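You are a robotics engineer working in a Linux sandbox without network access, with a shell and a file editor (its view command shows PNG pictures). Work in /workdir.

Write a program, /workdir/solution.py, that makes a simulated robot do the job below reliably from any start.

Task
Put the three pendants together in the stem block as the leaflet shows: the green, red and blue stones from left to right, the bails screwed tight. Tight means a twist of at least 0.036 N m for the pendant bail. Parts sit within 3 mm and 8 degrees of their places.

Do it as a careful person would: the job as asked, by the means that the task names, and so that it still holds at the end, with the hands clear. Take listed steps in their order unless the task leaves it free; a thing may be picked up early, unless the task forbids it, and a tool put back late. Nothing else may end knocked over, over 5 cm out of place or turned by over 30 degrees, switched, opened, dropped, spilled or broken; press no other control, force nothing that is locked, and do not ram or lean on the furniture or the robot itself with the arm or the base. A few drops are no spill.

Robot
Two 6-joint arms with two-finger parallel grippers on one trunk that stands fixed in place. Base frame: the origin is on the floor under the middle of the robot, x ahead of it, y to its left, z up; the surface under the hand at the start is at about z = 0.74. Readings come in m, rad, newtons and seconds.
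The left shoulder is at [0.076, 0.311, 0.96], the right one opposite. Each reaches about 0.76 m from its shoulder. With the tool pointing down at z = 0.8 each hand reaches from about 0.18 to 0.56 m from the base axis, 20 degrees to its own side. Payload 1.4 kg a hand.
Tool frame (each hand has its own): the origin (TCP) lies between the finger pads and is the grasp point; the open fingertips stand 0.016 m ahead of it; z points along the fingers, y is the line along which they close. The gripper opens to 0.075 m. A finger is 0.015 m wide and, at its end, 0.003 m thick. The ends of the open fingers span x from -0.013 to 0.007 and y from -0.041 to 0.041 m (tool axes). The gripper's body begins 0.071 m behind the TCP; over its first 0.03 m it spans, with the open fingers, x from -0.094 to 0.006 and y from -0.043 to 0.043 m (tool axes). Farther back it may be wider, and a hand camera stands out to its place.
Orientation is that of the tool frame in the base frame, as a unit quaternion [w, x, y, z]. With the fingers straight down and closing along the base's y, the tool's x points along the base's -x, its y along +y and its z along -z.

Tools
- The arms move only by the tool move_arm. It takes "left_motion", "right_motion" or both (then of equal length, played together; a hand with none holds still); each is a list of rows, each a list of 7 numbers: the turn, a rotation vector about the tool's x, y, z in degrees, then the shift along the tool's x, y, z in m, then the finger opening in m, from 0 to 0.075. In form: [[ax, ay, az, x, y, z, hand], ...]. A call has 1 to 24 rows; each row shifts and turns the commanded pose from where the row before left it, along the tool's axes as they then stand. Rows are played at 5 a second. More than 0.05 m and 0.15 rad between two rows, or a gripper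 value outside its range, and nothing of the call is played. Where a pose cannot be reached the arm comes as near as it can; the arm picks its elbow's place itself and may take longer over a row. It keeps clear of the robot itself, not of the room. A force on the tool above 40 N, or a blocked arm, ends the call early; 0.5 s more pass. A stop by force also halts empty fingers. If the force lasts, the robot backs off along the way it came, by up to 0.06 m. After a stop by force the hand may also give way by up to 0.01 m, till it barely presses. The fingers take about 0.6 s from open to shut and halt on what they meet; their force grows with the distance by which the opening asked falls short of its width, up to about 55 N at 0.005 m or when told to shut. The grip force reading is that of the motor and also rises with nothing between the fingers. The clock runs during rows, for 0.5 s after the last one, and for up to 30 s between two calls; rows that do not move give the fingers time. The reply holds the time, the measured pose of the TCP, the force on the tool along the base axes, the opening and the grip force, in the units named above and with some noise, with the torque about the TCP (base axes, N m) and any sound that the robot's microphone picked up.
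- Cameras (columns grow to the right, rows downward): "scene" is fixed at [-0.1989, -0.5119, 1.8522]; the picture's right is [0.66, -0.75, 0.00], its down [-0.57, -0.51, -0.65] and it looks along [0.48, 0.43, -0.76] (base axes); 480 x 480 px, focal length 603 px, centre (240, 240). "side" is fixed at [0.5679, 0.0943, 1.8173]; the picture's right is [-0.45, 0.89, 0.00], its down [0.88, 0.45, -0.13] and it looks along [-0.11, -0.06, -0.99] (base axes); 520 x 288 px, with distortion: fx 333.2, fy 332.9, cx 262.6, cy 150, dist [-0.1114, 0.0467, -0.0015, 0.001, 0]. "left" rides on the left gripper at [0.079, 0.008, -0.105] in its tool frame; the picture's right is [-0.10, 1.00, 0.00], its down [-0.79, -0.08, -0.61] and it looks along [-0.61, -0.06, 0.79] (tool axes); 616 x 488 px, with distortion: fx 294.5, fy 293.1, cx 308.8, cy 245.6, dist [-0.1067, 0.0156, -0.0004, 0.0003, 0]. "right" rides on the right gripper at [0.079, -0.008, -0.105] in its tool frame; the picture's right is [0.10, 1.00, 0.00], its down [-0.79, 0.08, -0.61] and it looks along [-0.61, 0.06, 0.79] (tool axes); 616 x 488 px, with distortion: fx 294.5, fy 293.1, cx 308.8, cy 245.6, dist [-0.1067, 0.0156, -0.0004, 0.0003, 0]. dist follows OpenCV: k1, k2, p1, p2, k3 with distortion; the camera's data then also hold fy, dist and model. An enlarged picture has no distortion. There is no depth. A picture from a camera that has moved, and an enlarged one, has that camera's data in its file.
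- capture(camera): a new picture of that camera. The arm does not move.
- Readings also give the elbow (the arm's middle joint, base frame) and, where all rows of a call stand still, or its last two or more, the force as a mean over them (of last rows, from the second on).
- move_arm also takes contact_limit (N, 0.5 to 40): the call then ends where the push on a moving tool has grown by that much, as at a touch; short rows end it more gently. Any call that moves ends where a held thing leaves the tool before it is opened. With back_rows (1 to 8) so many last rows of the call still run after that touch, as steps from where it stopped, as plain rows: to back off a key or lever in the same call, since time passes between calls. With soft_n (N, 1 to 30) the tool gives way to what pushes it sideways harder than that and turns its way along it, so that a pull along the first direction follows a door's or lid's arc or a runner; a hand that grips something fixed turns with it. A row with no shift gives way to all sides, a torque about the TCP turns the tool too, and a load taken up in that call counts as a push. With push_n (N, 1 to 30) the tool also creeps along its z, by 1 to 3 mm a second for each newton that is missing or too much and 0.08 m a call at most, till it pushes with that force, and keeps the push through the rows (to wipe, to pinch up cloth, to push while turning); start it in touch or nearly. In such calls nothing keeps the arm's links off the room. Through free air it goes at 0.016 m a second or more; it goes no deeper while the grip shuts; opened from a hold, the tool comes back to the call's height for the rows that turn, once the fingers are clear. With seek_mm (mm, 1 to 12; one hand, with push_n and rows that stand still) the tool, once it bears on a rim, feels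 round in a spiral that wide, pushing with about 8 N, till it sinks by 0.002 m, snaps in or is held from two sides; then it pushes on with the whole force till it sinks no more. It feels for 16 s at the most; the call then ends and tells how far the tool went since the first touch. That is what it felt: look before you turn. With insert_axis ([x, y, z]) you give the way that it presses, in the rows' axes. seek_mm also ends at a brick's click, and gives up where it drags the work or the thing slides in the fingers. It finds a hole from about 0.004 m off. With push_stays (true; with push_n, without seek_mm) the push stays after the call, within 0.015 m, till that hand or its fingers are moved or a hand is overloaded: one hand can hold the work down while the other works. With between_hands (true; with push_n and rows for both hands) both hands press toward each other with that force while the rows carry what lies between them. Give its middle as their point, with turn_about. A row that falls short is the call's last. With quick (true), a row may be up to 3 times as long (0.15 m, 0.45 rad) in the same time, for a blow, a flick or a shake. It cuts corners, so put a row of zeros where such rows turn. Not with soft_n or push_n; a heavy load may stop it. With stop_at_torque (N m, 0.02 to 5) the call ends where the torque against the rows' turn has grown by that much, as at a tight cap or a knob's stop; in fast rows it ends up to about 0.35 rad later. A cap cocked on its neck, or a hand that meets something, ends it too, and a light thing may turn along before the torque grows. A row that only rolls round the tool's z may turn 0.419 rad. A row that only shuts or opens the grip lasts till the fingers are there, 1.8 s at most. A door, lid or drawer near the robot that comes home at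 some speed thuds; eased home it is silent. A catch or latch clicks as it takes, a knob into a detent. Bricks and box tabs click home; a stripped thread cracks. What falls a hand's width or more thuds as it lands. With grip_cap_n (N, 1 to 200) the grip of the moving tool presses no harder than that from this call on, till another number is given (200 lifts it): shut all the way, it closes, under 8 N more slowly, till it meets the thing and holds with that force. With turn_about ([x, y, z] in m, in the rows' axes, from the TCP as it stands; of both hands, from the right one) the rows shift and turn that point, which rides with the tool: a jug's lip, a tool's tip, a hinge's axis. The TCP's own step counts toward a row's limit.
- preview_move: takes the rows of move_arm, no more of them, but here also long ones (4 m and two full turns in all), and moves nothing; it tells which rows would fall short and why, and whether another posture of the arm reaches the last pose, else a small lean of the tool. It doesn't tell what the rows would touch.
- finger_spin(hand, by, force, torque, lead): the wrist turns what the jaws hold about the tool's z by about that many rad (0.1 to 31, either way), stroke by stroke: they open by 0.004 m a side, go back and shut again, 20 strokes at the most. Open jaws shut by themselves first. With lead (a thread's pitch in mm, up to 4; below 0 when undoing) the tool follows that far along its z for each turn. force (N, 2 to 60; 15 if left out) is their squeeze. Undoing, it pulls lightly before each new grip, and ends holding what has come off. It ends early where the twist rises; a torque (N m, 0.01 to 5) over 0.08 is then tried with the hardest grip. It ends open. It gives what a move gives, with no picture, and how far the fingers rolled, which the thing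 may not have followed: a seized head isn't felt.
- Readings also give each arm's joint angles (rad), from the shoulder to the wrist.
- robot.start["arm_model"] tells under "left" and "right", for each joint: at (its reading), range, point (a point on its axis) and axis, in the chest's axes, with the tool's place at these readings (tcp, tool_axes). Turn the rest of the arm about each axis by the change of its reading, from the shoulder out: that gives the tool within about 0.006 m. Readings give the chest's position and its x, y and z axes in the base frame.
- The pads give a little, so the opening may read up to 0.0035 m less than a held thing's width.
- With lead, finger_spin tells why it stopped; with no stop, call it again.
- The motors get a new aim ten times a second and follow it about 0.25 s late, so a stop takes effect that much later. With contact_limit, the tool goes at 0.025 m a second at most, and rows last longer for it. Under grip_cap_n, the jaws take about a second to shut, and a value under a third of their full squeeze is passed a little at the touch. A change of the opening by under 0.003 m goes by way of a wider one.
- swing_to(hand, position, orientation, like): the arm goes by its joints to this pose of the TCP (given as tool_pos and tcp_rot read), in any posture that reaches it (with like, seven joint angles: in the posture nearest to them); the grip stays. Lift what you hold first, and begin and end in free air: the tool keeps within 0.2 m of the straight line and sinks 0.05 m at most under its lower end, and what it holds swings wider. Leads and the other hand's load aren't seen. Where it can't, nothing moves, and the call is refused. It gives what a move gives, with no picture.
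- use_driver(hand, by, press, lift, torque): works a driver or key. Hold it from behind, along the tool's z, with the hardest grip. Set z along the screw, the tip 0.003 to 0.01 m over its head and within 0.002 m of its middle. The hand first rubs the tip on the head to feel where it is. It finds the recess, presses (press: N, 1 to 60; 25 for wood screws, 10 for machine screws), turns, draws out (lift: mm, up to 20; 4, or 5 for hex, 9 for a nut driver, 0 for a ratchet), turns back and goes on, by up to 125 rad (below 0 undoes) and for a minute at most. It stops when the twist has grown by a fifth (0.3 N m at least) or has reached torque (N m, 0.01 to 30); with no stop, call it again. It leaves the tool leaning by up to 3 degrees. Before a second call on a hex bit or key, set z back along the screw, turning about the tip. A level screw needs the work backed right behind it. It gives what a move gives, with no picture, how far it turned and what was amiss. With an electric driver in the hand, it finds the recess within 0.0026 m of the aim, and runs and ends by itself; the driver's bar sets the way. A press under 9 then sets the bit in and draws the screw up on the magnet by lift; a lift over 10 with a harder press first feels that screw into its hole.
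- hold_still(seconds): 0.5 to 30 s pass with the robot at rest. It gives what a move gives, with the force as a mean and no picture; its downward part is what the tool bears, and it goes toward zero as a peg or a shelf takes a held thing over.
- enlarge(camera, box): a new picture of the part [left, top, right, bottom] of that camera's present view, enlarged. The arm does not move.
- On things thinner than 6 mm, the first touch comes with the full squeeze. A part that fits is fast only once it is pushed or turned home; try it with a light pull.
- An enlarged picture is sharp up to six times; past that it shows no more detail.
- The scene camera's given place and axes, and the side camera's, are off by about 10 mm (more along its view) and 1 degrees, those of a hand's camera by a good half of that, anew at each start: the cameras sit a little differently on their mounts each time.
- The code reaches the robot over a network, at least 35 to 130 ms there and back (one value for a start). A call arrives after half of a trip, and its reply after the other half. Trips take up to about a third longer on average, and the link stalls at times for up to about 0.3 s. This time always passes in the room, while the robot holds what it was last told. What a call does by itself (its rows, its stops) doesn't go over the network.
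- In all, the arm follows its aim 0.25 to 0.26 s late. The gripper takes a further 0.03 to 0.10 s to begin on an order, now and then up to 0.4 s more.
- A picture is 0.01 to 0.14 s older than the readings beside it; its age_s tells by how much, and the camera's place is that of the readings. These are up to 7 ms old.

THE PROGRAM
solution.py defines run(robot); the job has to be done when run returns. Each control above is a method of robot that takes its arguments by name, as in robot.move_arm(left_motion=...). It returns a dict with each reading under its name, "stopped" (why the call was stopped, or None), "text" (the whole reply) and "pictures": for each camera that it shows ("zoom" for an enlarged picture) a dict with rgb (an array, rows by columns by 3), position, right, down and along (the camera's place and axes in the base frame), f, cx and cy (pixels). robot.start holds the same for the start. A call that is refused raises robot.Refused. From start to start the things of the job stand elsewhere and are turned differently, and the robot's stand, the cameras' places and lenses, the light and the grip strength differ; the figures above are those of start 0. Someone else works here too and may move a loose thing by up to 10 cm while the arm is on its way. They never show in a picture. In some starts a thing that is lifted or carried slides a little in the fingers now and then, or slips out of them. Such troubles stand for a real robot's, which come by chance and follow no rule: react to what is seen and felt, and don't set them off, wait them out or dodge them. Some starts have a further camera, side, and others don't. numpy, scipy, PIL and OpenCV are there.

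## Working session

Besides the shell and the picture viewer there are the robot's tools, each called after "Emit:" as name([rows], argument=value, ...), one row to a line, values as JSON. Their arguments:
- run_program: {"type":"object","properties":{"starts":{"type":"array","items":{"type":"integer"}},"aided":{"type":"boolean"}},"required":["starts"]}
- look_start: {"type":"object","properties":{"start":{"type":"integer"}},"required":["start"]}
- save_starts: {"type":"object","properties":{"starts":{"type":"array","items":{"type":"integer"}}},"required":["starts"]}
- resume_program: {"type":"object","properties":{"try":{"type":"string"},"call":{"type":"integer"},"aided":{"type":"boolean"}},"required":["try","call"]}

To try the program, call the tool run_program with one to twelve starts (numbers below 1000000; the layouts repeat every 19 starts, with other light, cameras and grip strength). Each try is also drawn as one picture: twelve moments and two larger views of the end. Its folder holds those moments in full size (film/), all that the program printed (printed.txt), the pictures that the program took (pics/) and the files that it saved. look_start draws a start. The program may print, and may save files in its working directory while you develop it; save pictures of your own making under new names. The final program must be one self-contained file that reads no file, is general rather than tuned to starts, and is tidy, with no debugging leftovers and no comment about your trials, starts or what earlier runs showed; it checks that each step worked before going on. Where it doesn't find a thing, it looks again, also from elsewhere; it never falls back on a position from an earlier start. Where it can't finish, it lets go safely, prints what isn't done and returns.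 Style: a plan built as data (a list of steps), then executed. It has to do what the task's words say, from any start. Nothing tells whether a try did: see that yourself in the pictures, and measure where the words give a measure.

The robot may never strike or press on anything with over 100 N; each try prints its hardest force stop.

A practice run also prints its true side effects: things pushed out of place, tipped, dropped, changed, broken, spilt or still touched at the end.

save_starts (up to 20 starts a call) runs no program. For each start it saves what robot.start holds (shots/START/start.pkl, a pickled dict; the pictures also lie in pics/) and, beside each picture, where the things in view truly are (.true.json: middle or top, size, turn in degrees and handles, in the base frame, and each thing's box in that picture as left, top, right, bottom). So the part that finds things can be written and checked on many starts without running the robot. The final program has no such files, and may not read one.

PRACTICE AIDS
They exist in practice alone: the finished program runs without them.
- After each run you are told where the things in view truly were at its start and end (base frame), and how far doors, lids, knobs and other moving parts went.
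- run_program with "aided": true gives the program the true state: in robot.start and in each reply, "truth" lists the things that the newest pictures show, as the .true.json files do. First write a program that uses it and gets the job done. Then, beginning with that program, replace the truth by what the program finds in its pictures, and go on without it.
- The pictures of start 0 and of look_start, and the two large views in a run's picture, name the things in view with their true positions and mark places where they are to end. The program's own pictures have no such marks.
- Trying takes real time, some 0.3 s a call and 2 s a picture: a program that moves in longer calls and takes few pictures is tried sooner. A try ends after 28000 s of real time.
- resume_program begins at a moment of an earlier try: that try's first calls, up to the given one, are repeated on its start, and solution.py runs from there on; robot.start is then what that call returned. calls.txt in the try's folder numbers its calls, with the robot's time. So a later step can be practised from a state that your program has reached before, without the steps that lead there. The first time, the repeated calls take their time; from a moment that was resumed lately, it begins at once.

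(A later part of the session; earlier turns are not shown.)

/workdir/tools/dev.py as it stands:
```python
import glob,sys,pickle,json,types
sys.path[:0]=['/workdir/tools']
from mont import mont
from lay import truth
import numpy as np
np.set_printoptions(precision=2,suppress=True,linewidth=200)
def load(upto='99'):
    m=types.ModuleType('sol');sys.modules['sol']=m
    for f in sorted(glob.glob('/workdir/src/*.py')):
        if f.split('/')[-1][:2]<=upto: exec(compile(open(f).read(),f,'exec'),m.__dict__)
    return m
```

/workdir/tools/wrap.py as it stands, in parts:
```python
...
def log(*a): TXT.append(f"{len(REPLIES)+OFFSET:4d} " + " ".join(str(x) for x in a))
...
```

```bash
cd /workdir && tools/lg 022_start102 212 229 "board:"; tools/lg 022_start101 290 293; for r in 101 116; do grep -E "STEP|identify|mouth|PULL|END|!!" runs/022_start$r/log.txt | sed -E 's/ +/ /g; s/\[ /\[/g' | cut -c1-90 | head -32; done
```

```text
 212 glide l miss [-0.2 -0.3 1.] [-0.2 -0.4 -0.] z 8.0 F [0.6, -0.8, 0.9] Tz -0.02 w 69.9
 214 grip l (0,) -> 55.1 56.4
 214 = block before [-0.4 0.6 20.2] axis [0.4 -0.5] yaw 180.0
 220 grip l (0.07,) -> 69.9 0.1
 221 glide l miss [0.1 -0.4 2.] [-0.6 -0.5 -0.1] z 96.4 F [0.2, 1.0, -2.0] Tz -0.02 w 69.9
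 222 fit block: sup 0.92 sur 1.2 d [0.6 1.8 0.4] [-0.1 -0.1 -0.] 
 222 = block in None [329.4 6.1 740.] axis [0. 0.] yaw -81.5
 222 STEP 3 fit the left stem t 306.6
 223 travel l [608. 352.1 821.] tilt 15 miss [11.8 -0.4 18.3] w 25.8
 224 fit left stem: sup 0.64 sur 1.9 d [0.9 1.9 0.5] [-0.4 0.5 0.8] 
 224 fit left stem: sup 0.86 sur 5.2 d [10.7 1. 2.4] [0.4 0.7 -0.6] 
 224 = left stem in left board [-70.8 65.5 34.] axis [-0.5 0.5] yaw 0.7
 225 glide l miss [1.9 0.1 4.] [-0.2 -0.8 0.2] z 39.3 F [12.4, 0.9, -1.2] Tz 0.01 w 25.8
 226 fit left stem: sup 0.75 sur 2.3 d [-1. -0.5 -0.9] [-0.1 0.3 -0.1] 
 226 fit left stem: sup 0.96 sur 3.4 d [6.3 -1.3 1.2] [0.3 -0.2 -1.4] 
 226 = left stem in left board [-70.2 71.1 34.5] axis [-0.2 0.5] yaw -0.6
 227 glide l miss [-5.7 -3.1 -17.7] [-0.2 2. -0.1] z 47.4 F [-30.2, -1.6, 3.8] Tz 0.01 w 25.8
 228 !! move_arm stopped in row 1 (left hand): the force on the tool passed its limit at 40 N (the readings are from after the sto
 228 TROUBLE the left arm stopped: stopped in row 1 (left hand): the force on the tool passed its limit at 40 N (the readings are 
 228 RECOVER
 290 fit left lower dome: sup 0.72 sur 1.0 d [-0. -0. 0.3] [-1. -1.3 -0.2] 
 290 fit left lower dome: sup 0.68 sur 0.6 d [-0.1 0.3 1.3] [-0.4 -1. -0.3] 
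 290 = left lower dome in ('left', 'tool') [-2.6 -0.1 17.1] axis [16.3 0.4] yaw -163.6
 291 glide l miss [-0.3 1.2 0.8] [-0.1 -0.4 0.1] z 97.8 F [-1.6, -0.2, -2.9] Tz 0.01 w 40.3
 292 travel l [328.5 99. 856.4] tilt 16 miss [-0.6 -4.8 0.6] w 40.3
 293 fit left lower dome: sup 0.72 sur 1.1 d [-0.1 0.1 0.2] [0.3 0.3 0.] 
 293 fit left lower dome: sup 0.80 sur 0.8 d [-0.4 0.5 1.6] [1.4 1.7 0.3] 
 293 fit left stem: none
 293 fit block: sup 0.77 sur 2.1 d [-0.5 1.2 -0.2] [0.1 0.2 0.2] 
 293 = left lower dome in ('left', 'tool') [-2.5 -0.1 17.] axis [15.9 0.4] yaw -163.6
 293 mouth off [0.9 4. 34.7] [-0.2 -0.1 0.3]
 293 TROUBLE the left stem is not where it was
 293 RECOVER
 293 SETDOWN
 0 STEP 0 look round t 0
 73 STEP 1 find the parts t 54.8
 77 identify red stone [448. 10. 750.] True [450. 8.3 746.3] 0.3
 82 identify blue stone [453. 367.5 750. ] True [451.2 365. 755.6] 0.6
 86 identify green stone [392.8 337.8 750. ] True [393.9 340.1 746.3] 100.7
 91 identify left bail [421.3 -179.3 750. ] True [421. -175.6 752.2] 0.3
 95 identify middle bail [415.5 -283. 750. ] True [414.8 -278.4 752.2] 0.4
 99 identify right bail [567.6 -385.6 750. ] True [565.7 -386.6 752.3] 0.2
 99 STEP 2 bring the block near t 125.5
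 150 STEP 3 fit the left stem t 198.8
 166 mouth off [-2. 1.2 33.9] [-1. -4. -0.5]
 168 mouth off [-3. 0.9 9.7] [-0.5 -1.1 -0.3]
 174 mouth off [0.7 0.5 3. ] [-0.5 -0.7 -0.2]
 181 mouth off [0.3 0.5 -3. ] [-0.4 -0.9 0.2]
 184 mouth off [0.4 1.3 10.3] [-0.2 -0.3 -0.2]
 190 mouth off [0.3 0.8 2.2] [-0.6 -0.4 -0.5]
 198 mouth off [-1.3 -0.5 -3.1] [-0.7 -1. -0.9]
 201 mouth off [-0. -2.4 12.8] [0.2 -0.1 0.2]
 203 mouth off [0.9 -0.4 3. ] [0.2 -0.4 0.1]
 206 mouth off [0.9 -0.5 -3.1] [0.1 -0.5 0.1]
 209 mouth off [-1.1 -0.2 12.6] [-0.2 -0.3 0. ]
 214 mouth off [-1.1 0.4 3.4] [-0.4 -0.3 0.4]
 217 mouth off [-0.4 -0.4 -3.2] [-0.4 -0.3 0.4]
 220 mouth off [-0.9 -0.6 12.4] [-0.2 -0.1 0.2]
 226 mouth off [0.3 1.7 1.9] [0.2 -0.5 -0.2]
 229 mouth off [-0.2 0.1 -3.3] [0.2 -0.5 -0.2]
 232 mouth off [-1.8 0.7 13.4] [-0.3 -0.4 0. ]
 235 mouth off [-0.2 -0.4 3.3] [-0.3 -0.2 0.1]
 239 mouth off [-0.9 -1.2 -3.5] [-0.3 -0.1 0.1]
 242 mouth off [-1.7 1.5 10.7] [-0.2 -0.7 -0.2]
 248 mouth off [3.3 0.5 1.9] [-0.1 -0.9 -0.6]
 257 mouth off [3.7 -0.5 -11.4] [-0.3 -0.9 -0.4]
 0 STEP 0 look round t 0
 73 STEP 1 find the parts t 56.0
 78 identify green stone [604.5 139.8 750. ] True [608.4 137.3 746.6] 0.2
 84 identify red stone [415.9 98.8 750. ] True [418.4 97.1 746.8] 0.2
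 88 identify blue stone [403.1 231. 750. ] True [405.5 230.7 746.4] 0.2
 94 identify left bail [431.3 -116.3 750. ] True [432.4 -115.8 746.3] 89.2
 98 identify middle bail [360.6 -202.5 750. ] True [360.7 -205.7 752.4] 0.1
 102 identify right bail [364.5 -275.1 750. ] True [364.4 -277.3 752.5] 0.4
 102 STEP 2 bring the block near t 131.1
 151 STEP 3 fit the left stem t 194.3
 181 mouth off [-0.5 1.6 34.6] [-0.1 -0.4 0. ]
 183 mouth off [-1.3 0.7 12.4] [-0.1 -0.1 0. ]
 187 mouth off [-1.8 -0. 3.8] [0.1 -0.9 -0.3]
 195 mouth off [1. -0.8 -2.6] [0.5 0.4 -0.1]
 198 mouth off [-2.1 1.9 10.4] [-0.3 -0.6 -0.3]
 204 mouth off [0.6 -0.1 2.8] [-0.6 -0.2 -0.6]
 207 mouth off [0.7 -0.5 -2.5] [-0.5 0.1 -0.6]
 210 mouth off [-1.3 -0.1 10.8] [-0.1 -0.1 0.5]
 212 mouth off [1. 0.9 3.3] [-0.1 -0.2 0.3]
 217 mouth off [0.7 -0.7 -2.4] [0.1 0.1 0.4]
 220 mouth off [-1.3 0.5 11.4] [-0.1 -0.3 -0.1]
 226 mouth off [-1.5 -0.5 3. ] [-0.1 -0.2 -0.1]
 229 mouth off [-1.7 -0.5 -0.8] [-0.1 -0.3 -0.1]
 232 mouth off [-2.5 0.5 9.3] [-0.4 -0.5 0.4]
 238 mouth off [-0.4 1.9 1.8] [-0.6 -0.7 0.4]
 243 mouth off [1.1 0. -11.8] [-0.6 -0.6 0.5]
 247 STEP 6 fit the left lower dome t 345.7
 265 mouth off [2.5 0.1 36.4] [-0.1 -0.1 0.2]
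 318 STEP 6 fit the left lower dome t 472.1
 323 identify left lower dome [320.6 270.3 750. ] True [320.5 272.6 744.2] 0.1
 341 mouth off [3.4 -1.5 32.4] [-0.4 0.2 -0.1]
 394 STEP 6 fit the left lower dome t 616.7
```

```bash
cd /workdir && W=110 tools/lg 022_start101 151 181 "glide|sink"; python - <<'EOF'
import pickle
for r in ('101','102','116'):
    s,R=pickle.load(open(f'/workdir/runs/022_start{r}/log.pkl','rb'))
    for i,(n,k,q) in enumerate(R):
        x=[l for l in q['text'].split('\n') if not l.startswith(('left_','right_','chest','t:')) and 'allow a turn' not in l and 'times' not in l]
        if x and i<330: print(r,i+1,n,[l[:150] for l in x])
EOF
```

```text
 152 travel r [250. -420. 950.] tilt 0 miss [1.1 -2.3 0.5] w 70.2
 153 travel l [598.7 333.9 821.] tilt 15 miss [1.5 -0.3 1.3] w 26.2
 154 fit left stem: sup 0.81 sur 1.7 d [1.6 -0.1 1.1] [0.4 -0.1 0.1] 
 154 fit left stem: sup 0.81 sur 1.1 d [2.1 -0.2 0.6] [0.4 0.2 0.3] 
 154 fit left board: sup 0.99 sur 0.9 d [-0.4 -0. -0.3] [0. 0.1 -0.1] 
 154 = left stem in left board [-70. 66.2 34.2] axis [0.4 0.1] yaw 0.2
 156 fit left stem: sup 0.77 sur 1.3 d [0.1 0.2 -0.4] [-0.1 -0.5 -0.1] 
 156 fit left stem: sup 0.83 sur 1.5 d [0.4 0.2 -0.8] [-0.5 -1. -0.6] 
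 156 fit left board: sup 0.59 sur 1.6 d [-0.3 0. 0.1] [0. 0. 0.] 
 156 = left stem in left board [-70. 66.3 34.2] axis [0.3 -0.4] yaw 0.1
 159 fit left stem: sup 0.85 sur 0.8 d [0.1 -0.1 -0.1] [-0.1 -0. -0.2] 
 159 fit left stem: sup 0.84 sur 1.3 d [-0.6 -0. 0.8] [-0.6 0.6 0.4] 
 159 fit left board: sup 1.00 sur 1.8 d [0.3 -0.1 -0.2] [0. -0. -0.] 
 159 = left stem in left board [-70.1 66.5 34.] axis [0.2 -0.4] yaw -0.1
 161 grip l (0, 40) -> 11.0 35.2
 161 = left stem before [-0.5 -0. 7.9] axis [-14. -0.] yaw -90.0
 163 fit left stem: sup 0.96 sur 1.8 d [0.1 -0.1 -0.4] [-0. -1.1 -1.6] 
 163 fit left board: sup 0.32 sur 1.3 d [0.4 0.4 0.3] [0. -0.1 0.1] REJ
 163 = left stem in ('left', 'tool') [-0.4 -0.2 8.2] axis [-12.9 0.1] yaw -88.5
 165 travel l [324.7 100.5 828.8] tilt 13 miss [2.4 0.5 0.] w 11.0
 166 fit left stem: sup 0.85 sur 1.7 d [-0. 0. 0.] [0. 0.1 -0.4] 
 166 fit left stem: sup 1.00 sur 1.3 d [2. -0. -1.3] [0.7 4. 0.8] 
 166 fit block: sup 0.96 sur 2.4 d [-0.1 -2.1 0.3] [-0.4 -0. 0.] 
 166 fit left board: sup 0.63 sur 1.0 d [0.4 -0.6 0.2] [-0. -0. -0.1] 
 166 = left stem in ('left', 'tool') [-2.1 -0.2 10.] axis [-16.9 -0.6] yaw -89.1
 166 mouth off [-2. 1.2 33.9] [-1. -4. -0.5]
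 168 fit left stem: sup 1.00 sur 0.9 d [0.3 -0. -0.3] [0. 0.4 0.3] 
 168 fit block: sup 0.98 sur 1.4 d [0.3 -0.1 -0.2] [-0.1 -0.1 0.] 
 168 fit left board: sup 0.59 sur 0.7 d [0.1 -0.2 0.1] [0. -0. -0.] 
 168 = left stem in ('left', 'tool') [-2.3 -0.3 10.3] axis [-17.3 -0.6] yaw -89.3
 168 mouth off [-3. 0.9 9.7] [-0.5 -1.1 -0.3]
 174 fit left stem: sup 1.00 sur 1.0 d [0.3 -0. -0.2] [0. 0.3 0.3] 
 174 fit block: sup 0.98 sur 1.2 d [0.6 -0.4 0.3] [-0.1 -0.1 0.] 
 174 fit left board: sup 0.60 sur 0.2 d [0. -0. -0.] [0. 0. -0.] 
 174 = left stem in ('left', 'tool') [-2.6 -0.3 10.6] axis [-17.6 -0.6] yaw -89.6
 174 mouth off [0.7 0.5 3.] [-0.5 -0.7 -0.2]
 181 fit left stem: sup 1.00 sur 1.2 d [0.5 -0. -0.4] [0. 0.5 0.2] 
 181 fit left board: sup 0.59 sur 0.3 d [0.1 -0.2 0.] [0. 0. -0.] 
 181 fit block: sup 0.91 sur 0.6 d [0.2 0.1 0.1] [-0. 0. 0.] 
 181 = left stem in ('left', 'tool') [-2.9 -0.3 11.1] axis [-18. -0.7] yaw -89.8
 181 mouth off [0.3 0.5 -3.] [-0.4 -0.9 0.2]
102 228 move_arm ['stops so far: 1, the hardest at 40 N', 'stopped in row 1 (left hand): the force on the tool passed its limit at 40 N (the readings are from after the stop); the commanded pose is now the mea']
102 229 move_arm ['stops so far: 1, the hardest at 40 N']
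102 230 move_arm ['stops so far: 1, the hardest at 40 N']
102 231 move_arm ['stops so far: 1, the hardest at 40 N']
102 232 swing_to ['stops so far: 1, the hardest at 40 N']
102 233 move_arm ['stops so far: 1, the hardest at 40 N']
102 234 move_arm ['stops so far: 1, the hardest at 40 N']
102 235 move_arm ['stops so far: 1, the hardest at 40 N']
102 237 move_arm ['stops so far: 1, the hardest at 40 N']
102 239 move_arm ['stops so far: 1, the hardest at 40 N']
102 241 move_arm ['stops so far: 1, the hardest at 40 N']
102 243 move_arm ['stops so far: 1, the hardest at 40 N']
102 245 move_arm ['stops so far: 1, the hardest at 40 N']
102 247 move_arm ['stops so far: 1, the hardest at 40 N']
102 249 move_arm ['stops so far: 1, the hardest at 40 N']
102 251 move_arm ['stops so far: 1, the hardest at 40 N']
102 253 move_arm ['stops so far: 1, the hardest at 40 N']
102 255 move_arm ['stops so far: 1, the hardest at 40 N']
102 256 move_arm ['stops so far: 1, the hardest at 40 N']
102 258 move_arm ['stops so far: 1, the hardest at 40 N']
102 260 move_arm ['stops so far: 1, the hardest at 40 N']
102 262 move_arm ['stops so far: 1, the hardest at 40 N']
102 264 move_arm ['stops so far: 1, the hardest at 40 N']
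102 266 move_arm ['stops so far: 1, the hardest at 40 N']
102 268 move_arm ['stops so far: 1, the hardest at 40 N']
102 270 move_arm ['stops so far: 1, the hardest at 40 N']
102 272 move_arm ['stops so far: 1, the hardest at 40 N']
102 274 move_arm ['stops so far: 1, the hardest at 40 N']
102 276 move_arm ['stops so far: 1, the hardest at 40 N']
102 277 move_arm ['stops so far: 1, the hardest at 40 N']
102 279 move_arm ['stops so far: 1, the hardest at 40 N']
102 281 move_arm ['stops so far: 1, the hardest at 40 N']
102 282 move_arm ['stops so far: 1, the hardest at 40 N']
102 284 move_arm ['stops so far: 1, the hardest at 40 N']
102 285 move_arm ['stops so far: 1, the hardest at 40 N']
102 287 move_arm ['stops so far: 1, the hardest at 40 N']
102 288 move_arm ['stops so far: 1, the hardest at 40 N']
102 289 move_arm ['stops so far: 1, the hardest at 40 N']
102 291 move_arm ['stops so far: 1, the hardest at 40 N']
102 292 move_arm ['stops so far: 1, the hardest at 40 N']
102 294 move_arm ['stops so far: 1, the hardest at 40 N']
102 296 move_arm ['stops so far: 1, the hardest at 40 N']
102 297 move_arm ['stops so far: 1, the hardest at 40 N']
102 298 move_arm ['stops so far: 1, the hardest at 40 N']
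102 299 move_arm ['stops so far: 1, the hardest at 40 N']
102 300 move_arm ['stops so far: 1, the hardest at 40 N']
102 302 move_arm ['stops so far: 1, the hardest at 40 N']
102 303 move_arm ['stops so far: 1, the hardest at 40 N']
102 304 move_arm ['stops so far: 1, the hardest at 40 N']
102 305 move_arm ['stops so far: 1, the hardest at 40 N']
102 307 move_arm ['stops so far: 1, the hardest at 40 N']
102 308 move_arm ['stops so far: 1, the hardest at 40 N']
102 309 move_arm ['stops so far: 1, the hardest at 40 N']
102 311 move_arm ['stops so far: 1, the hardest at 40 N']
102 312 move_arm ['stops so far: 1, the hardest at 40 N']
102 313 move_arm ['stops so far: 1, the hardest at 40 N']
102 315 move_arm ['stops so far: 1, the hardest at 40 N']
102 317 move_arm ['stops so far: 1, the hardest at 40 N']
102 318 move_arm ['stops so far: 1, the hardest at 40 N']
102 319 move_arm ['stops so far: 1, the hardest at 40 N']
102 320 move_arm ['stops so far: 1, the hardest at 40 N']
102 321 move_arm ['stops so far: 1, the hardest at 40 N']
102 322 move_arm ['stops so far: 1, the hardest at 40 N']
102 324 move_arm ['stops so far: 1, the hardest at 40 N']
102 325 move_arm ['stops so far: 1, the hardest at 40 N']
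102 327 move_arm ['stops so far: 1, the hardest at 40 N']
102 328 move_arm ['stops so far: 1, the hardest at 40 N']
102 329 move_arm ['stops so far: 1, the hardest at 40 N']
```

```bash
cd /workdir && W=100 tools/lg 022_start102 476 507 "board:"; python tools/replay.py 022_start102 419 425 437 455 490 498 cols=3 w=600
```

```text
 476 fit left bail: sup 0.86 sur 0.6 d [0.2 -0.2 0.1] [0. -0. 0.1] 
 476 fit left bail: sup 0.86 sur 0.6 d [0.2 -0.2 0.] [-0.1 0.2 1.7] 
 476 = left bail in None [508.4 -256.3 761.3] axis [0.2 -0.1] yaw 50.4
 478 grip r (0, 20) -> 11.4 21.1
 478 = left bail before [-0.7 -0. 5.4] axis [-0.9 -0.4] yaw 134.1
 479 glide r miss [1.1 0.4 4.4] [0.1 -0.6 0.] z 50.3 F [-1.5, -0.7, -2.4] Tz 0.04 w 11.4
 480 fit left bail: sup 0.76 sur 1.2 d [-0. 0.2 0.1] [-1.8 -1. 0.1] 
 480 fit left bail: sup 0.74 sur 1.1 d [-0.8 0.1 1.3] [-2. -1.6 0.4] 
 480 = left bail in ('right', 'tool') [-0.7 0.2 5.3] axis [-0. 1.5] yaw 133.9
 481 glide r miss [0.5 0.5 3.2] [0.1 -0.6 0.1] z 94.8 F [-5.1, -0.1, -1.1] Tz -0.04 w 11.4
 482 travel r [320.1 74.8 851.6] tilt 1 miss [-2.8 0.8 2.2] w 11.4
 483 fit left bail: sup 0.80 sur 0.9 d [-0. -0.1 0.1] [0.1 -0.2 0.3] 
 483 fit left bail: sup 0.83 sur 0.9 d [-0.6 -0.6 1.2] [0.6 -1.1 0.9] 
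 483 fit left upper dome: sup 0.87 sur 0.7 d [0.2 0.3 0.2] [-0. -0.1 -0.] 
 483 fit block: sup 0.99 sur 1.5 d [-0.2 -0.1 0.4] [0. 0. -0.1] 
 483 = left bail in ('right', 'tool') [-0.6 0.2 5.2] axis [0.2 1.5] yaw 133.6
 483 mouth off [2.8 -0.7 32.2] [0.2 -0.1 0.3]
 484 glide r miss [-1.7 2.5 4.9] [0.5 -0.5 0.3] z 71.7 F [4.1, 4.2, 0.1] Tz 0.03 w 11.4
 485 fit left bail: sup 0.70 sur 0.7 d [-0. -0. 0.1] [-0. -0.1 0.2] 
 485 fit left bail: sup 0.77 sur 1.1 d [0.5 0.2 -0.5] [-0.7 -1.1 1.] 
 485 fit left upper dome: sup 0.91 sur 2.5 d [0.7 0. 0.4] [0. -0. 0.1] 
 485 fit block: sup 0.92 sur 2.0 d [-0.2 -0.1 0.3] [0. 0.1 -0.] 
 485 = left bail in ('right', 'tool') [-0.6 0.1 5.1] axis [0.3 1.6] yaw 133.4
 485 mouth off [1.2 -2.4 6.6] [0.6 -0.4 0.3]
 486 glide r miss [-2. 0.2 -1.6] [-0. 0. 0.2] z 63.9 F [-1.2, -0.2, 1.6] Tz -0.02 w 11.4
 487 glide r miss [-1.1 0.9 2.1] [0.2 -0.2 0.1] z 60.2 F [1.5, 1.5, 0.1] Tz -0.03 w 11.4
 488 glide r miss [-1.6 0.9 0.1] [-0. -0. 0.2] z 62.3 F [-2.6, -2.9, 0.2] Tz -0.05 w 11.4
 489 glide r miss [-0.4 -0. -0.3] [0.1 -0. -0.2] z 62.7 F [0.9, -0.6, 0.9] Tz -0.02 w 11.4
 490 fit left bail: sup 0.81 sur 0.5 d [-0. -0. 0.1] [-0. -0.1 0.2] 
 490 fit left bail: sup 0.77 sur 0.9 d [-0.8 -0.8 1.7] [0.5 -1. 0.5] 
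 490 fit left upper dome: sup 0.89 sur 1.2 d [-0.4 0.4 0.] [-0. -0. -0.] 
 490 fit block: sup 0.91 sur 0.9 d [0.1 0. -0.1] [-0. -0. 0.1] 
 490 = left bail in ('right', 'tool') [-0.5 0.1 5.1] axis [0.3 1.7] yaw 133.2
 490 mouth off [0.7 -0.5 3.5] [0.8 -0.6 0.7]
 491 glide r miss [0.9 2.5 3.] [0.6 -0.7 0.4] z 59.4 F [5.2, 5.9, 2.7] Tz -0.04 w 11.4
 492 glide r miss [-1.8 -0.5 -3.5] [-0.4 0.2 0.1] z 65.9 F [-0.8, -0.7, 0.7] Tz -0.03 w 11.4
 493 glide r miss [0.4 1.5 3.3] [0.4 -0.4 0.] z 59.1 F [4.9, 4.6, 2.2] Tz 0.03 w 11.4
 494 glide r miss [0.4 -1.9 -1.] [-0.3 0.3 -0.] z 63.4 F [-3.3, -4.8, 1.0] Tz -0.05 w 11.4
 495 glide r miss [1.8 1.9 2.9] [0.6 -0.5 -0.2] z 59.5 F [4.9, 7.4, 3.4] Tz 0.0 w 11.4
 496 sink 5.6 went [0.1 0.4 -0.3] F [3.7, 5.2, 4.7]
 497 glide r miss [-0.7 -2.3 -3.2] [-0.2 0.2 -0.3] z 72.4 F [-2.1, -3.6, -0.5] Tz -0.05 w 11.4
 498 fit left bail: sup 0.80 sur 0.3 d [-0. -0. 0.1] [0. -0. 0.1] 
 498 fit left bail: sup 0.81 sur 1.0 d [-0.8 -0.7 1.6] [0.3 -0.4 1.1] 
 498 fit left upper dome: sup 0.89 sur 0.6 d [1.2 -0.7 0.2] [0.2 0.8 0.2] 
 498 fit block: sup 0.95 sur 2.0 d [1. -0.5 -0.1] [-0. -0.1 -0.1] 
 498 = left bail in ('right', 'tool') [-0.5 0.1 5.] axis [0.4 1.7] yaw 133.2
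 498 PULL gap [0.8 -1.9 -30.7] {'left bail', 'block', 'left upper dome'}
 499 glide r miss [-1.7 -4.8 -9.7] [-0.8 0.6 -0.2] z 85.1 F [2.7, 2.2, 0.4] Tz 0.0 w 11.4
 500 glide r miss [0.5 3. 11.6] [0.7 -0.7 0.3] z 64.9 F [3.4, 5.8, -0.9] Tz 0.03 w 11.4
 501 fit left bail: sup 0.84 sur 0.4 d [-0. -0. 0.1] [0. -0. 0.1] 
 501 fit left bail: sup 0.81 sur 0.7 d [-0.5 -0.6 1.2] [0.5 -1. 0.3] 
 501 fit left upper dome: sup 0.87 sur 2.4 d [1.5 -0.1 0.5] [0.1 -0.1 -0.1] 
 501 fit block: sup 0.93 sur 2.0 d [-0.2 -0.2 0.2] [-0. 0.1 -0.] 
 501 = left bail in ('right', 'tool') [-0.5 0.1 5.] axis [0.3 1.7] yaw 133.1
 501 mouth off [-1.9 -2.7 -0.3] [0.8 -0.7 0.1]
 502 glide r miss [-1.2 -1.1 -2.5] [-0.4 0.8 -0.2] z 64.9 F [-1.2, -0.2, 1.4] Tz -0.01 w 11.4
 503 glide r miss [-0.1 -0.2 1.6] [0.2 -0.2 -0.2] z 60.8 F [-0.3, 0.4, 0.7] Tz -0.03 w 11.4
 504 glide r miss [-0.4 -0.4 0.9] [-0.1 0. 0.] z 61.4 F [2.0, 1.7, 0.4] Tz -0.06 w 11.4
 505 glide r miss [-0.7 2.1 4.2] [0.2 -0.1 -0.] z 58.2 F [6.6, 7.1, 0.5] Tz 0.03 w 11.4
 506 glide r miss [-1. -0.8 -2.7] [-0.3 0.2 0.2] z 65.1 F [0.1, 0.8, 1.2] Tz -0.02 w 11.4
 507 fit left bail: sup 0.78 sur 0.4 d [-0. -0. 0.] [-0. -0. 0.1] 
 507 fit left bail: sup 0.79 sur 1.1 d [-0.5 -0.2 0.5] [0.5 0.7 1.] 
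 507 fit left upper dome: sup 0.91 sur 0.8 d [-0.4 -0.1 -0.2] [-0. 0. 0.] 
 507 fit block: sup 0.75 sur 3.3 d [0.4 0.4 -0.6] [0.1 -0. 0.] 
 507 = left bail in ('right', 'tool') [-0.4 0.1 4.9] axis [0.4 1.7] yaw 133.0
 507 mouth off [1.1 0.5 6.5] [0.5 0.1 0.]
```

View /workdir/tmp/m.png

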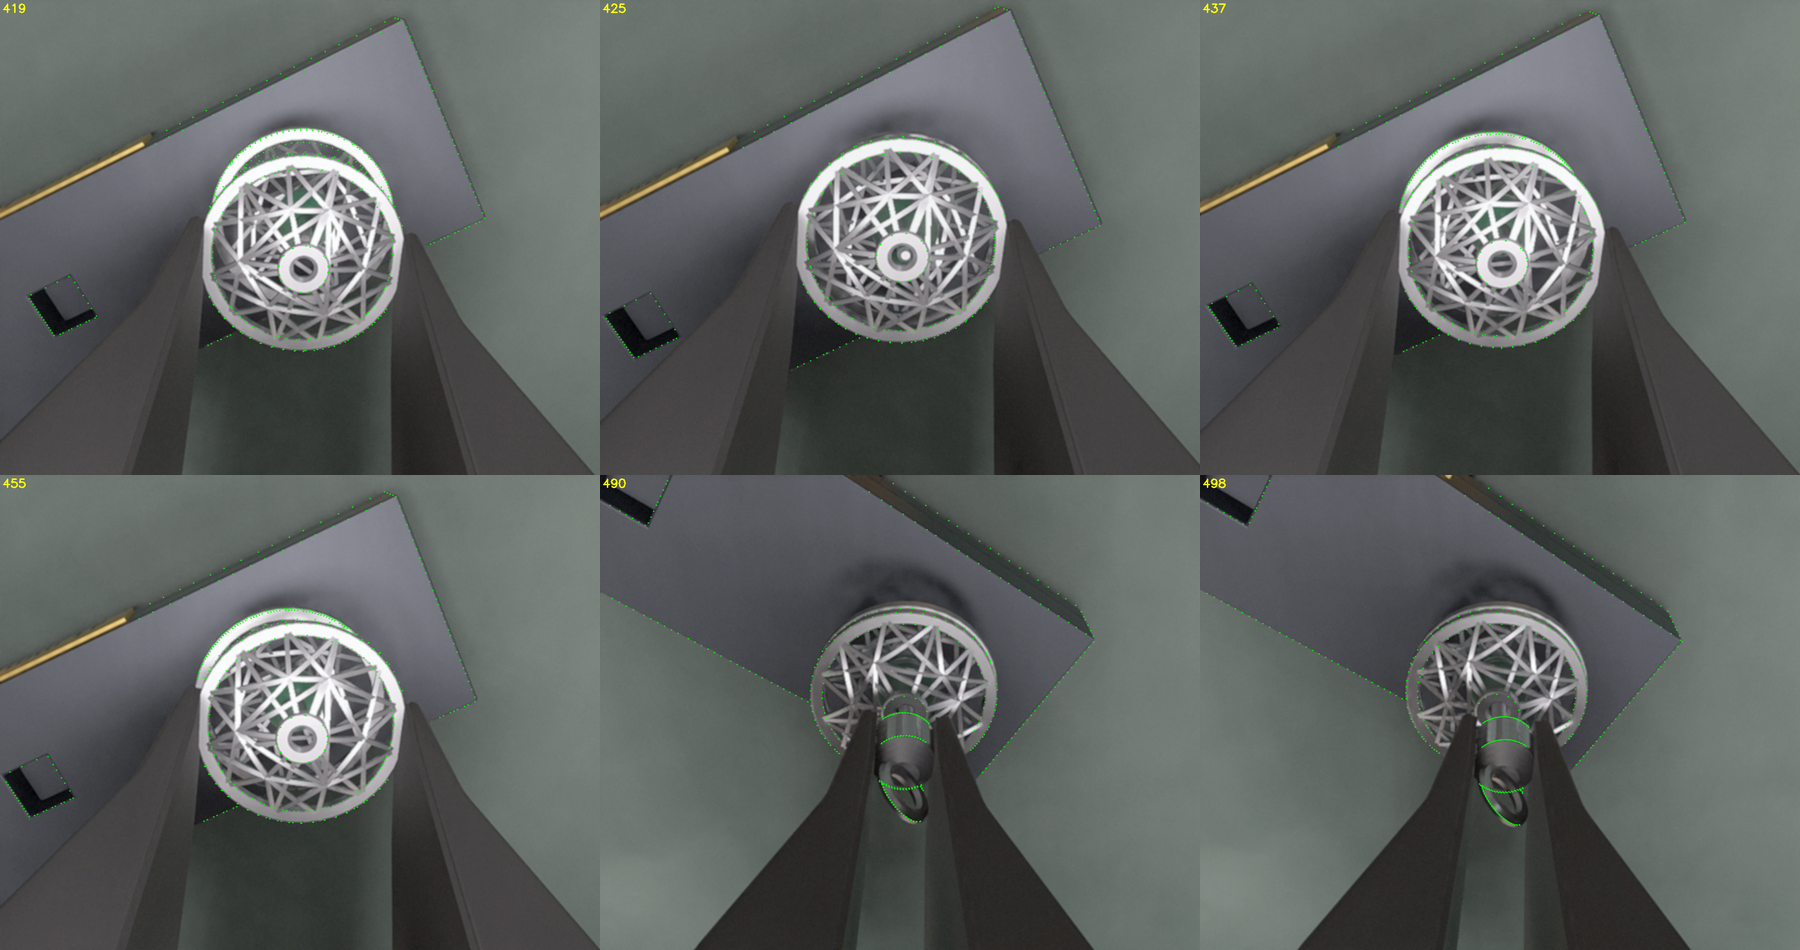

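```bash
cd /workdir && awk '$1>=479 && $1<=530' runs/022_start102/log.txt | grep glide | sed -E 's/ +/ /g; s/\[ /[/g; s/ Tz.*//; s/glide r miss//' | awk '{$5=$6=$7="";print}' | cut -c1-100; python - <<'EOF'
import pickle,numpy as np
s,R=pickle.load(open(f'/workdir/runs/022_start102/log.pkl','rb'))
np.set_printoptions(precision=1,suppress=True,linewidth=200)
for i in (498,499,222):
    n,k,q=R[i];side='right' if 'right_motion' in k else 'left';print(i+1,q[side+'_joint angles']);print((np.array(k[side+'_motion'])[:,:6]*[1,1,1,1e3,1e3,1e3])[-8:])
EOF
awk '$1>=221 && $1<=227' runs/022_start102/log.txt | grep glide | sed -E 's/ +/ /g; s/\[ /[/g; s/ Tz.*//'
```

```text
479 [1.1 0.4 4.4]    ] z 50.3 lead [3 -27 0 2 0 2] F [-1.5, -0.7, -2.4]
481 [0.5 0.5 3.2]    z 94.8 lead [4 -27 5 -1 1 2] F [-5.1, -0.1, -1.1]
484 [-1.7 2.5 4.9]    z 71.7 lead [8 -28 30 -16 4 -6] F [4.1, 4.2, 0.1]
486 [-2. 0.2 -1.6]    z 63.9 lead [3 -7 37 -22 4 9] F [-1.2, -0.2, 1.6]
487 [-1.1 0.9 2.1]    z 60.2 lead [4 -12 35 -20 3 8] F [1.5, 1.5, 0.1]
488 [-1.6 0.9 0.1]    z 62.3 lead [5 -9 33 -19 3 8] F [-2.6, -2.9, 0.2]
489 [-0.4 -0. -0.3]    z 62.7 lead [4 -12 41 -25 3 5] F [0.9, -0.6, 0.9]
491 [0.9 2.5 3.    0.4] z 59.4 lead [6 -21 42 -32 0 9] F [5.2, 5.9, 2.7]
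492 [-1.8 -0.5 -3.5]    z 65.9 lead [7 -8 40 -26 -2 6] F [-0.8, -0.7, 0.7]
493 [0.4 1.5 3.3]    ] z 59.1 lead [6 -21 43 -30 -2 6] F [4.9, 4.6, 2.2]
494 [0.4 -1.9 -1.    -0. ] z 63.4 lead [4 -10 35 -20 -2 9] F [-3.3, -4.8, 1.0]
495 [1.8 1.9 2.9]    z 59.5 lead [5 -20 38 -30 -2 6] F [4.9, 7.4, 3.4]
497 [-0.7 -2.3 -3.2]    z 72.4 lead [4 -19 18 -8 -2 5] F [-2.1, -3.6, -0.5]
499 [-1.7 -4.8 -9.7]    z 85.1 lead [1 -20 33 -17 -2 4] F [2.7, 2.2, 0.4]
500 [0.5 3. 11.6]    z 64.9 lead [4 -30 24 -12 -7 -4] F [3.4, 5.8, -0.9]
502 [-1.2 -1.1 -2.5]    z 64.9 lead [4 -2 20 -11 -2 6] F [-1.2, -0.2, 1.4]
503 [-0.1 -0.2 1.6]    z 60.8 lead [4 -21 44 -27 -2 4] F [-0.3, 0.4, 0.7]
504 [-0.4 -0.4 0.9]    ] z 61.4 lead [4 -17 39 -21 -2 6] F [2.0, 1.7, 0.4]
505 [-0.7 2.1 4.2]    ] z 58.2 lead [7 -18 24 -12 -2 2] F [6.6, 7.1, 0.5]
506 [-1. -0.8 -2.7]    z 65.1 lead [6 -12 36 -20 -2 6] F [0.1, 0.8, 1.2]
508 [0.6 0.4 2.4]    z 60.0 lead [5 -22 38 -22 -4 2] F [1.5, 0.4, -0.1]
509 [0.4 0.7 1.4]    z 61.0 lead [5 -15 25 -13 -2 6] F [2.9, 3.4, 0.6]
510 [-1.3 -1.6 -4.    0. ] z 66.4 lead [6 -12 40 -22 -4 4] F [1.3, 0.1, 1.9]
511 [1.1 1.8 2.9]    z 59.5 lead [6 -20 33 -22 -3 6] F [2.9, 5.0, 2.2]
512 [-0.7 -0.6 -2.3]    z 64.7 lead [6 -7 24 -12 -3 6] F [-0.6, 0.0, 0.2]
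515 [-2.6 -1. -3.6]    z 71.0 lead [6 -10 26 -15 -4 -4] F [-3.7, -5.8, 0.0]
517 [-2.9 -3.2 -7.1]    ] z 81.1 lead [6 -16 33 -16 -2 -4] F [-0.1, 0.3, 0.2]
518 [3.5 2.1 9.5]    ] z 66.8 lead [6 -33 28 -18 1 6] F [1.6, 2.8, -1.2]
520 [0.8 1. 5.2]    z 57.2 lead [4 -20 23 -10 -2 3] F [2.2, 3.3, -0.3]
521 [0.6 0.5 -1.7]    z 64.1 lead [4 -12 26 -18 0 4] F [1.8, 1.3, -0.2]
522 [0.1 0.8 -1.    0.1] z 63.4 lead [6 -10 22 -16 -2 5] F [1.1, 0.8, 0.8]
523 [-0.4 1.1 -2.7]    z 65.0 lead [6 -8 27 -23 -2 1] F [0.2, 1.3, -0.2]
524 [-1.5 -1.5 -4.6]    ] z 67.0 lead [7 -6 37 -25 -4 1] F [1.9, 3.0, 1.7]
526 [0.2 1. 2.2]    z 60.1 lead [6 -18 37 -28 -2 1] F [2.2, 1.7, 0.8]
527 [-1.6 -0.8 -4.4]    z 66.7 lead [7 -10 45 -33 -1 -1] F [4.2, 5.1, 4.0]
528 [0.8 1.3 3.3]    z 59.1 lead [7 -14 29 -22 -2 0] F [2.3, 2.0, 0.6]
529 [-1.3 -1.5 -4.4]    ] z 66.8 lead [7 -6 41 -29 -4 0] F [4.0, 5.0, 3.5]
530 [0.8 1.5 4.8]    ] z 57.5 lead [7 -11 19 -13 -2 0] F [2.5, 1.9, 0.3]
499 [0.93, 1.066, 0.0, 0.775, 1.262, 1.511, 0.236]
[[-0.1 -0.6 -0.  -3.1  1.1 -6.4]
 [ 0.  -0.   0.   0.   0.1 -3. ]
 [ 0.   0.   0.   0.   0.   0. ]]
500 [0.929, 1.066, 0.0, 0.859, 1.201, 1.517, 0.243]
[[ 0.3  0.1  0.6 -0.3 -0.5  4.8]
 [ 0.2  0.1  0.1  2.2 -1.1  4.3]
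 [ 0.2  0.1  0.1  2.4 -1.1  4.3]
 [ 0.   0.   0.   0.   0.   0. ]]
223 [-0.087, 1.229, 0.0, 0.574, 1.063, 1.58, -0.206]
[[-1.4 -0.5 -4.4 -7.2 26.8  3.7]
 [-1.3 -0.5 -4.4 -9.2 25.6  4.5]
 [-0.6 -0.3 -2.2 -8.8 12.7  2.7]
 [-0.6 -0.3 -2.2 -2.5 11.2  2.5]
 [-0.2 -1.2  0.  -3.   0.7  1.6]
 [ 0.  -0.   0.1  6.2 -1.3 18.9]
 [ 0.   0.   0.   0.   0.   0. ]
 [ 0.   0.   0.   0.   0.   0. ]]
 221 glide l miss [0.1 -0.4 2. ] [-0.6 -0.5 -0.1] z 96.4 lead [-3 -26 5 -4 -3 1] F [0.2, 1.0, -2.0]
 225 glide l miss [1.9 0.1 4. ] [-0.2 -0.8 0.2] z 39.3 lead [5 -30 29 -25 -9 -2] F [12.4, 0.9, -1.2]
 227 glide l miss [-5.7 -3.1 -17.7] [-0.2 2. -0.1] z 47.4 lead [-7 28 -14 4 -8 7] F [-30.2, -1.6, 3.8]
```

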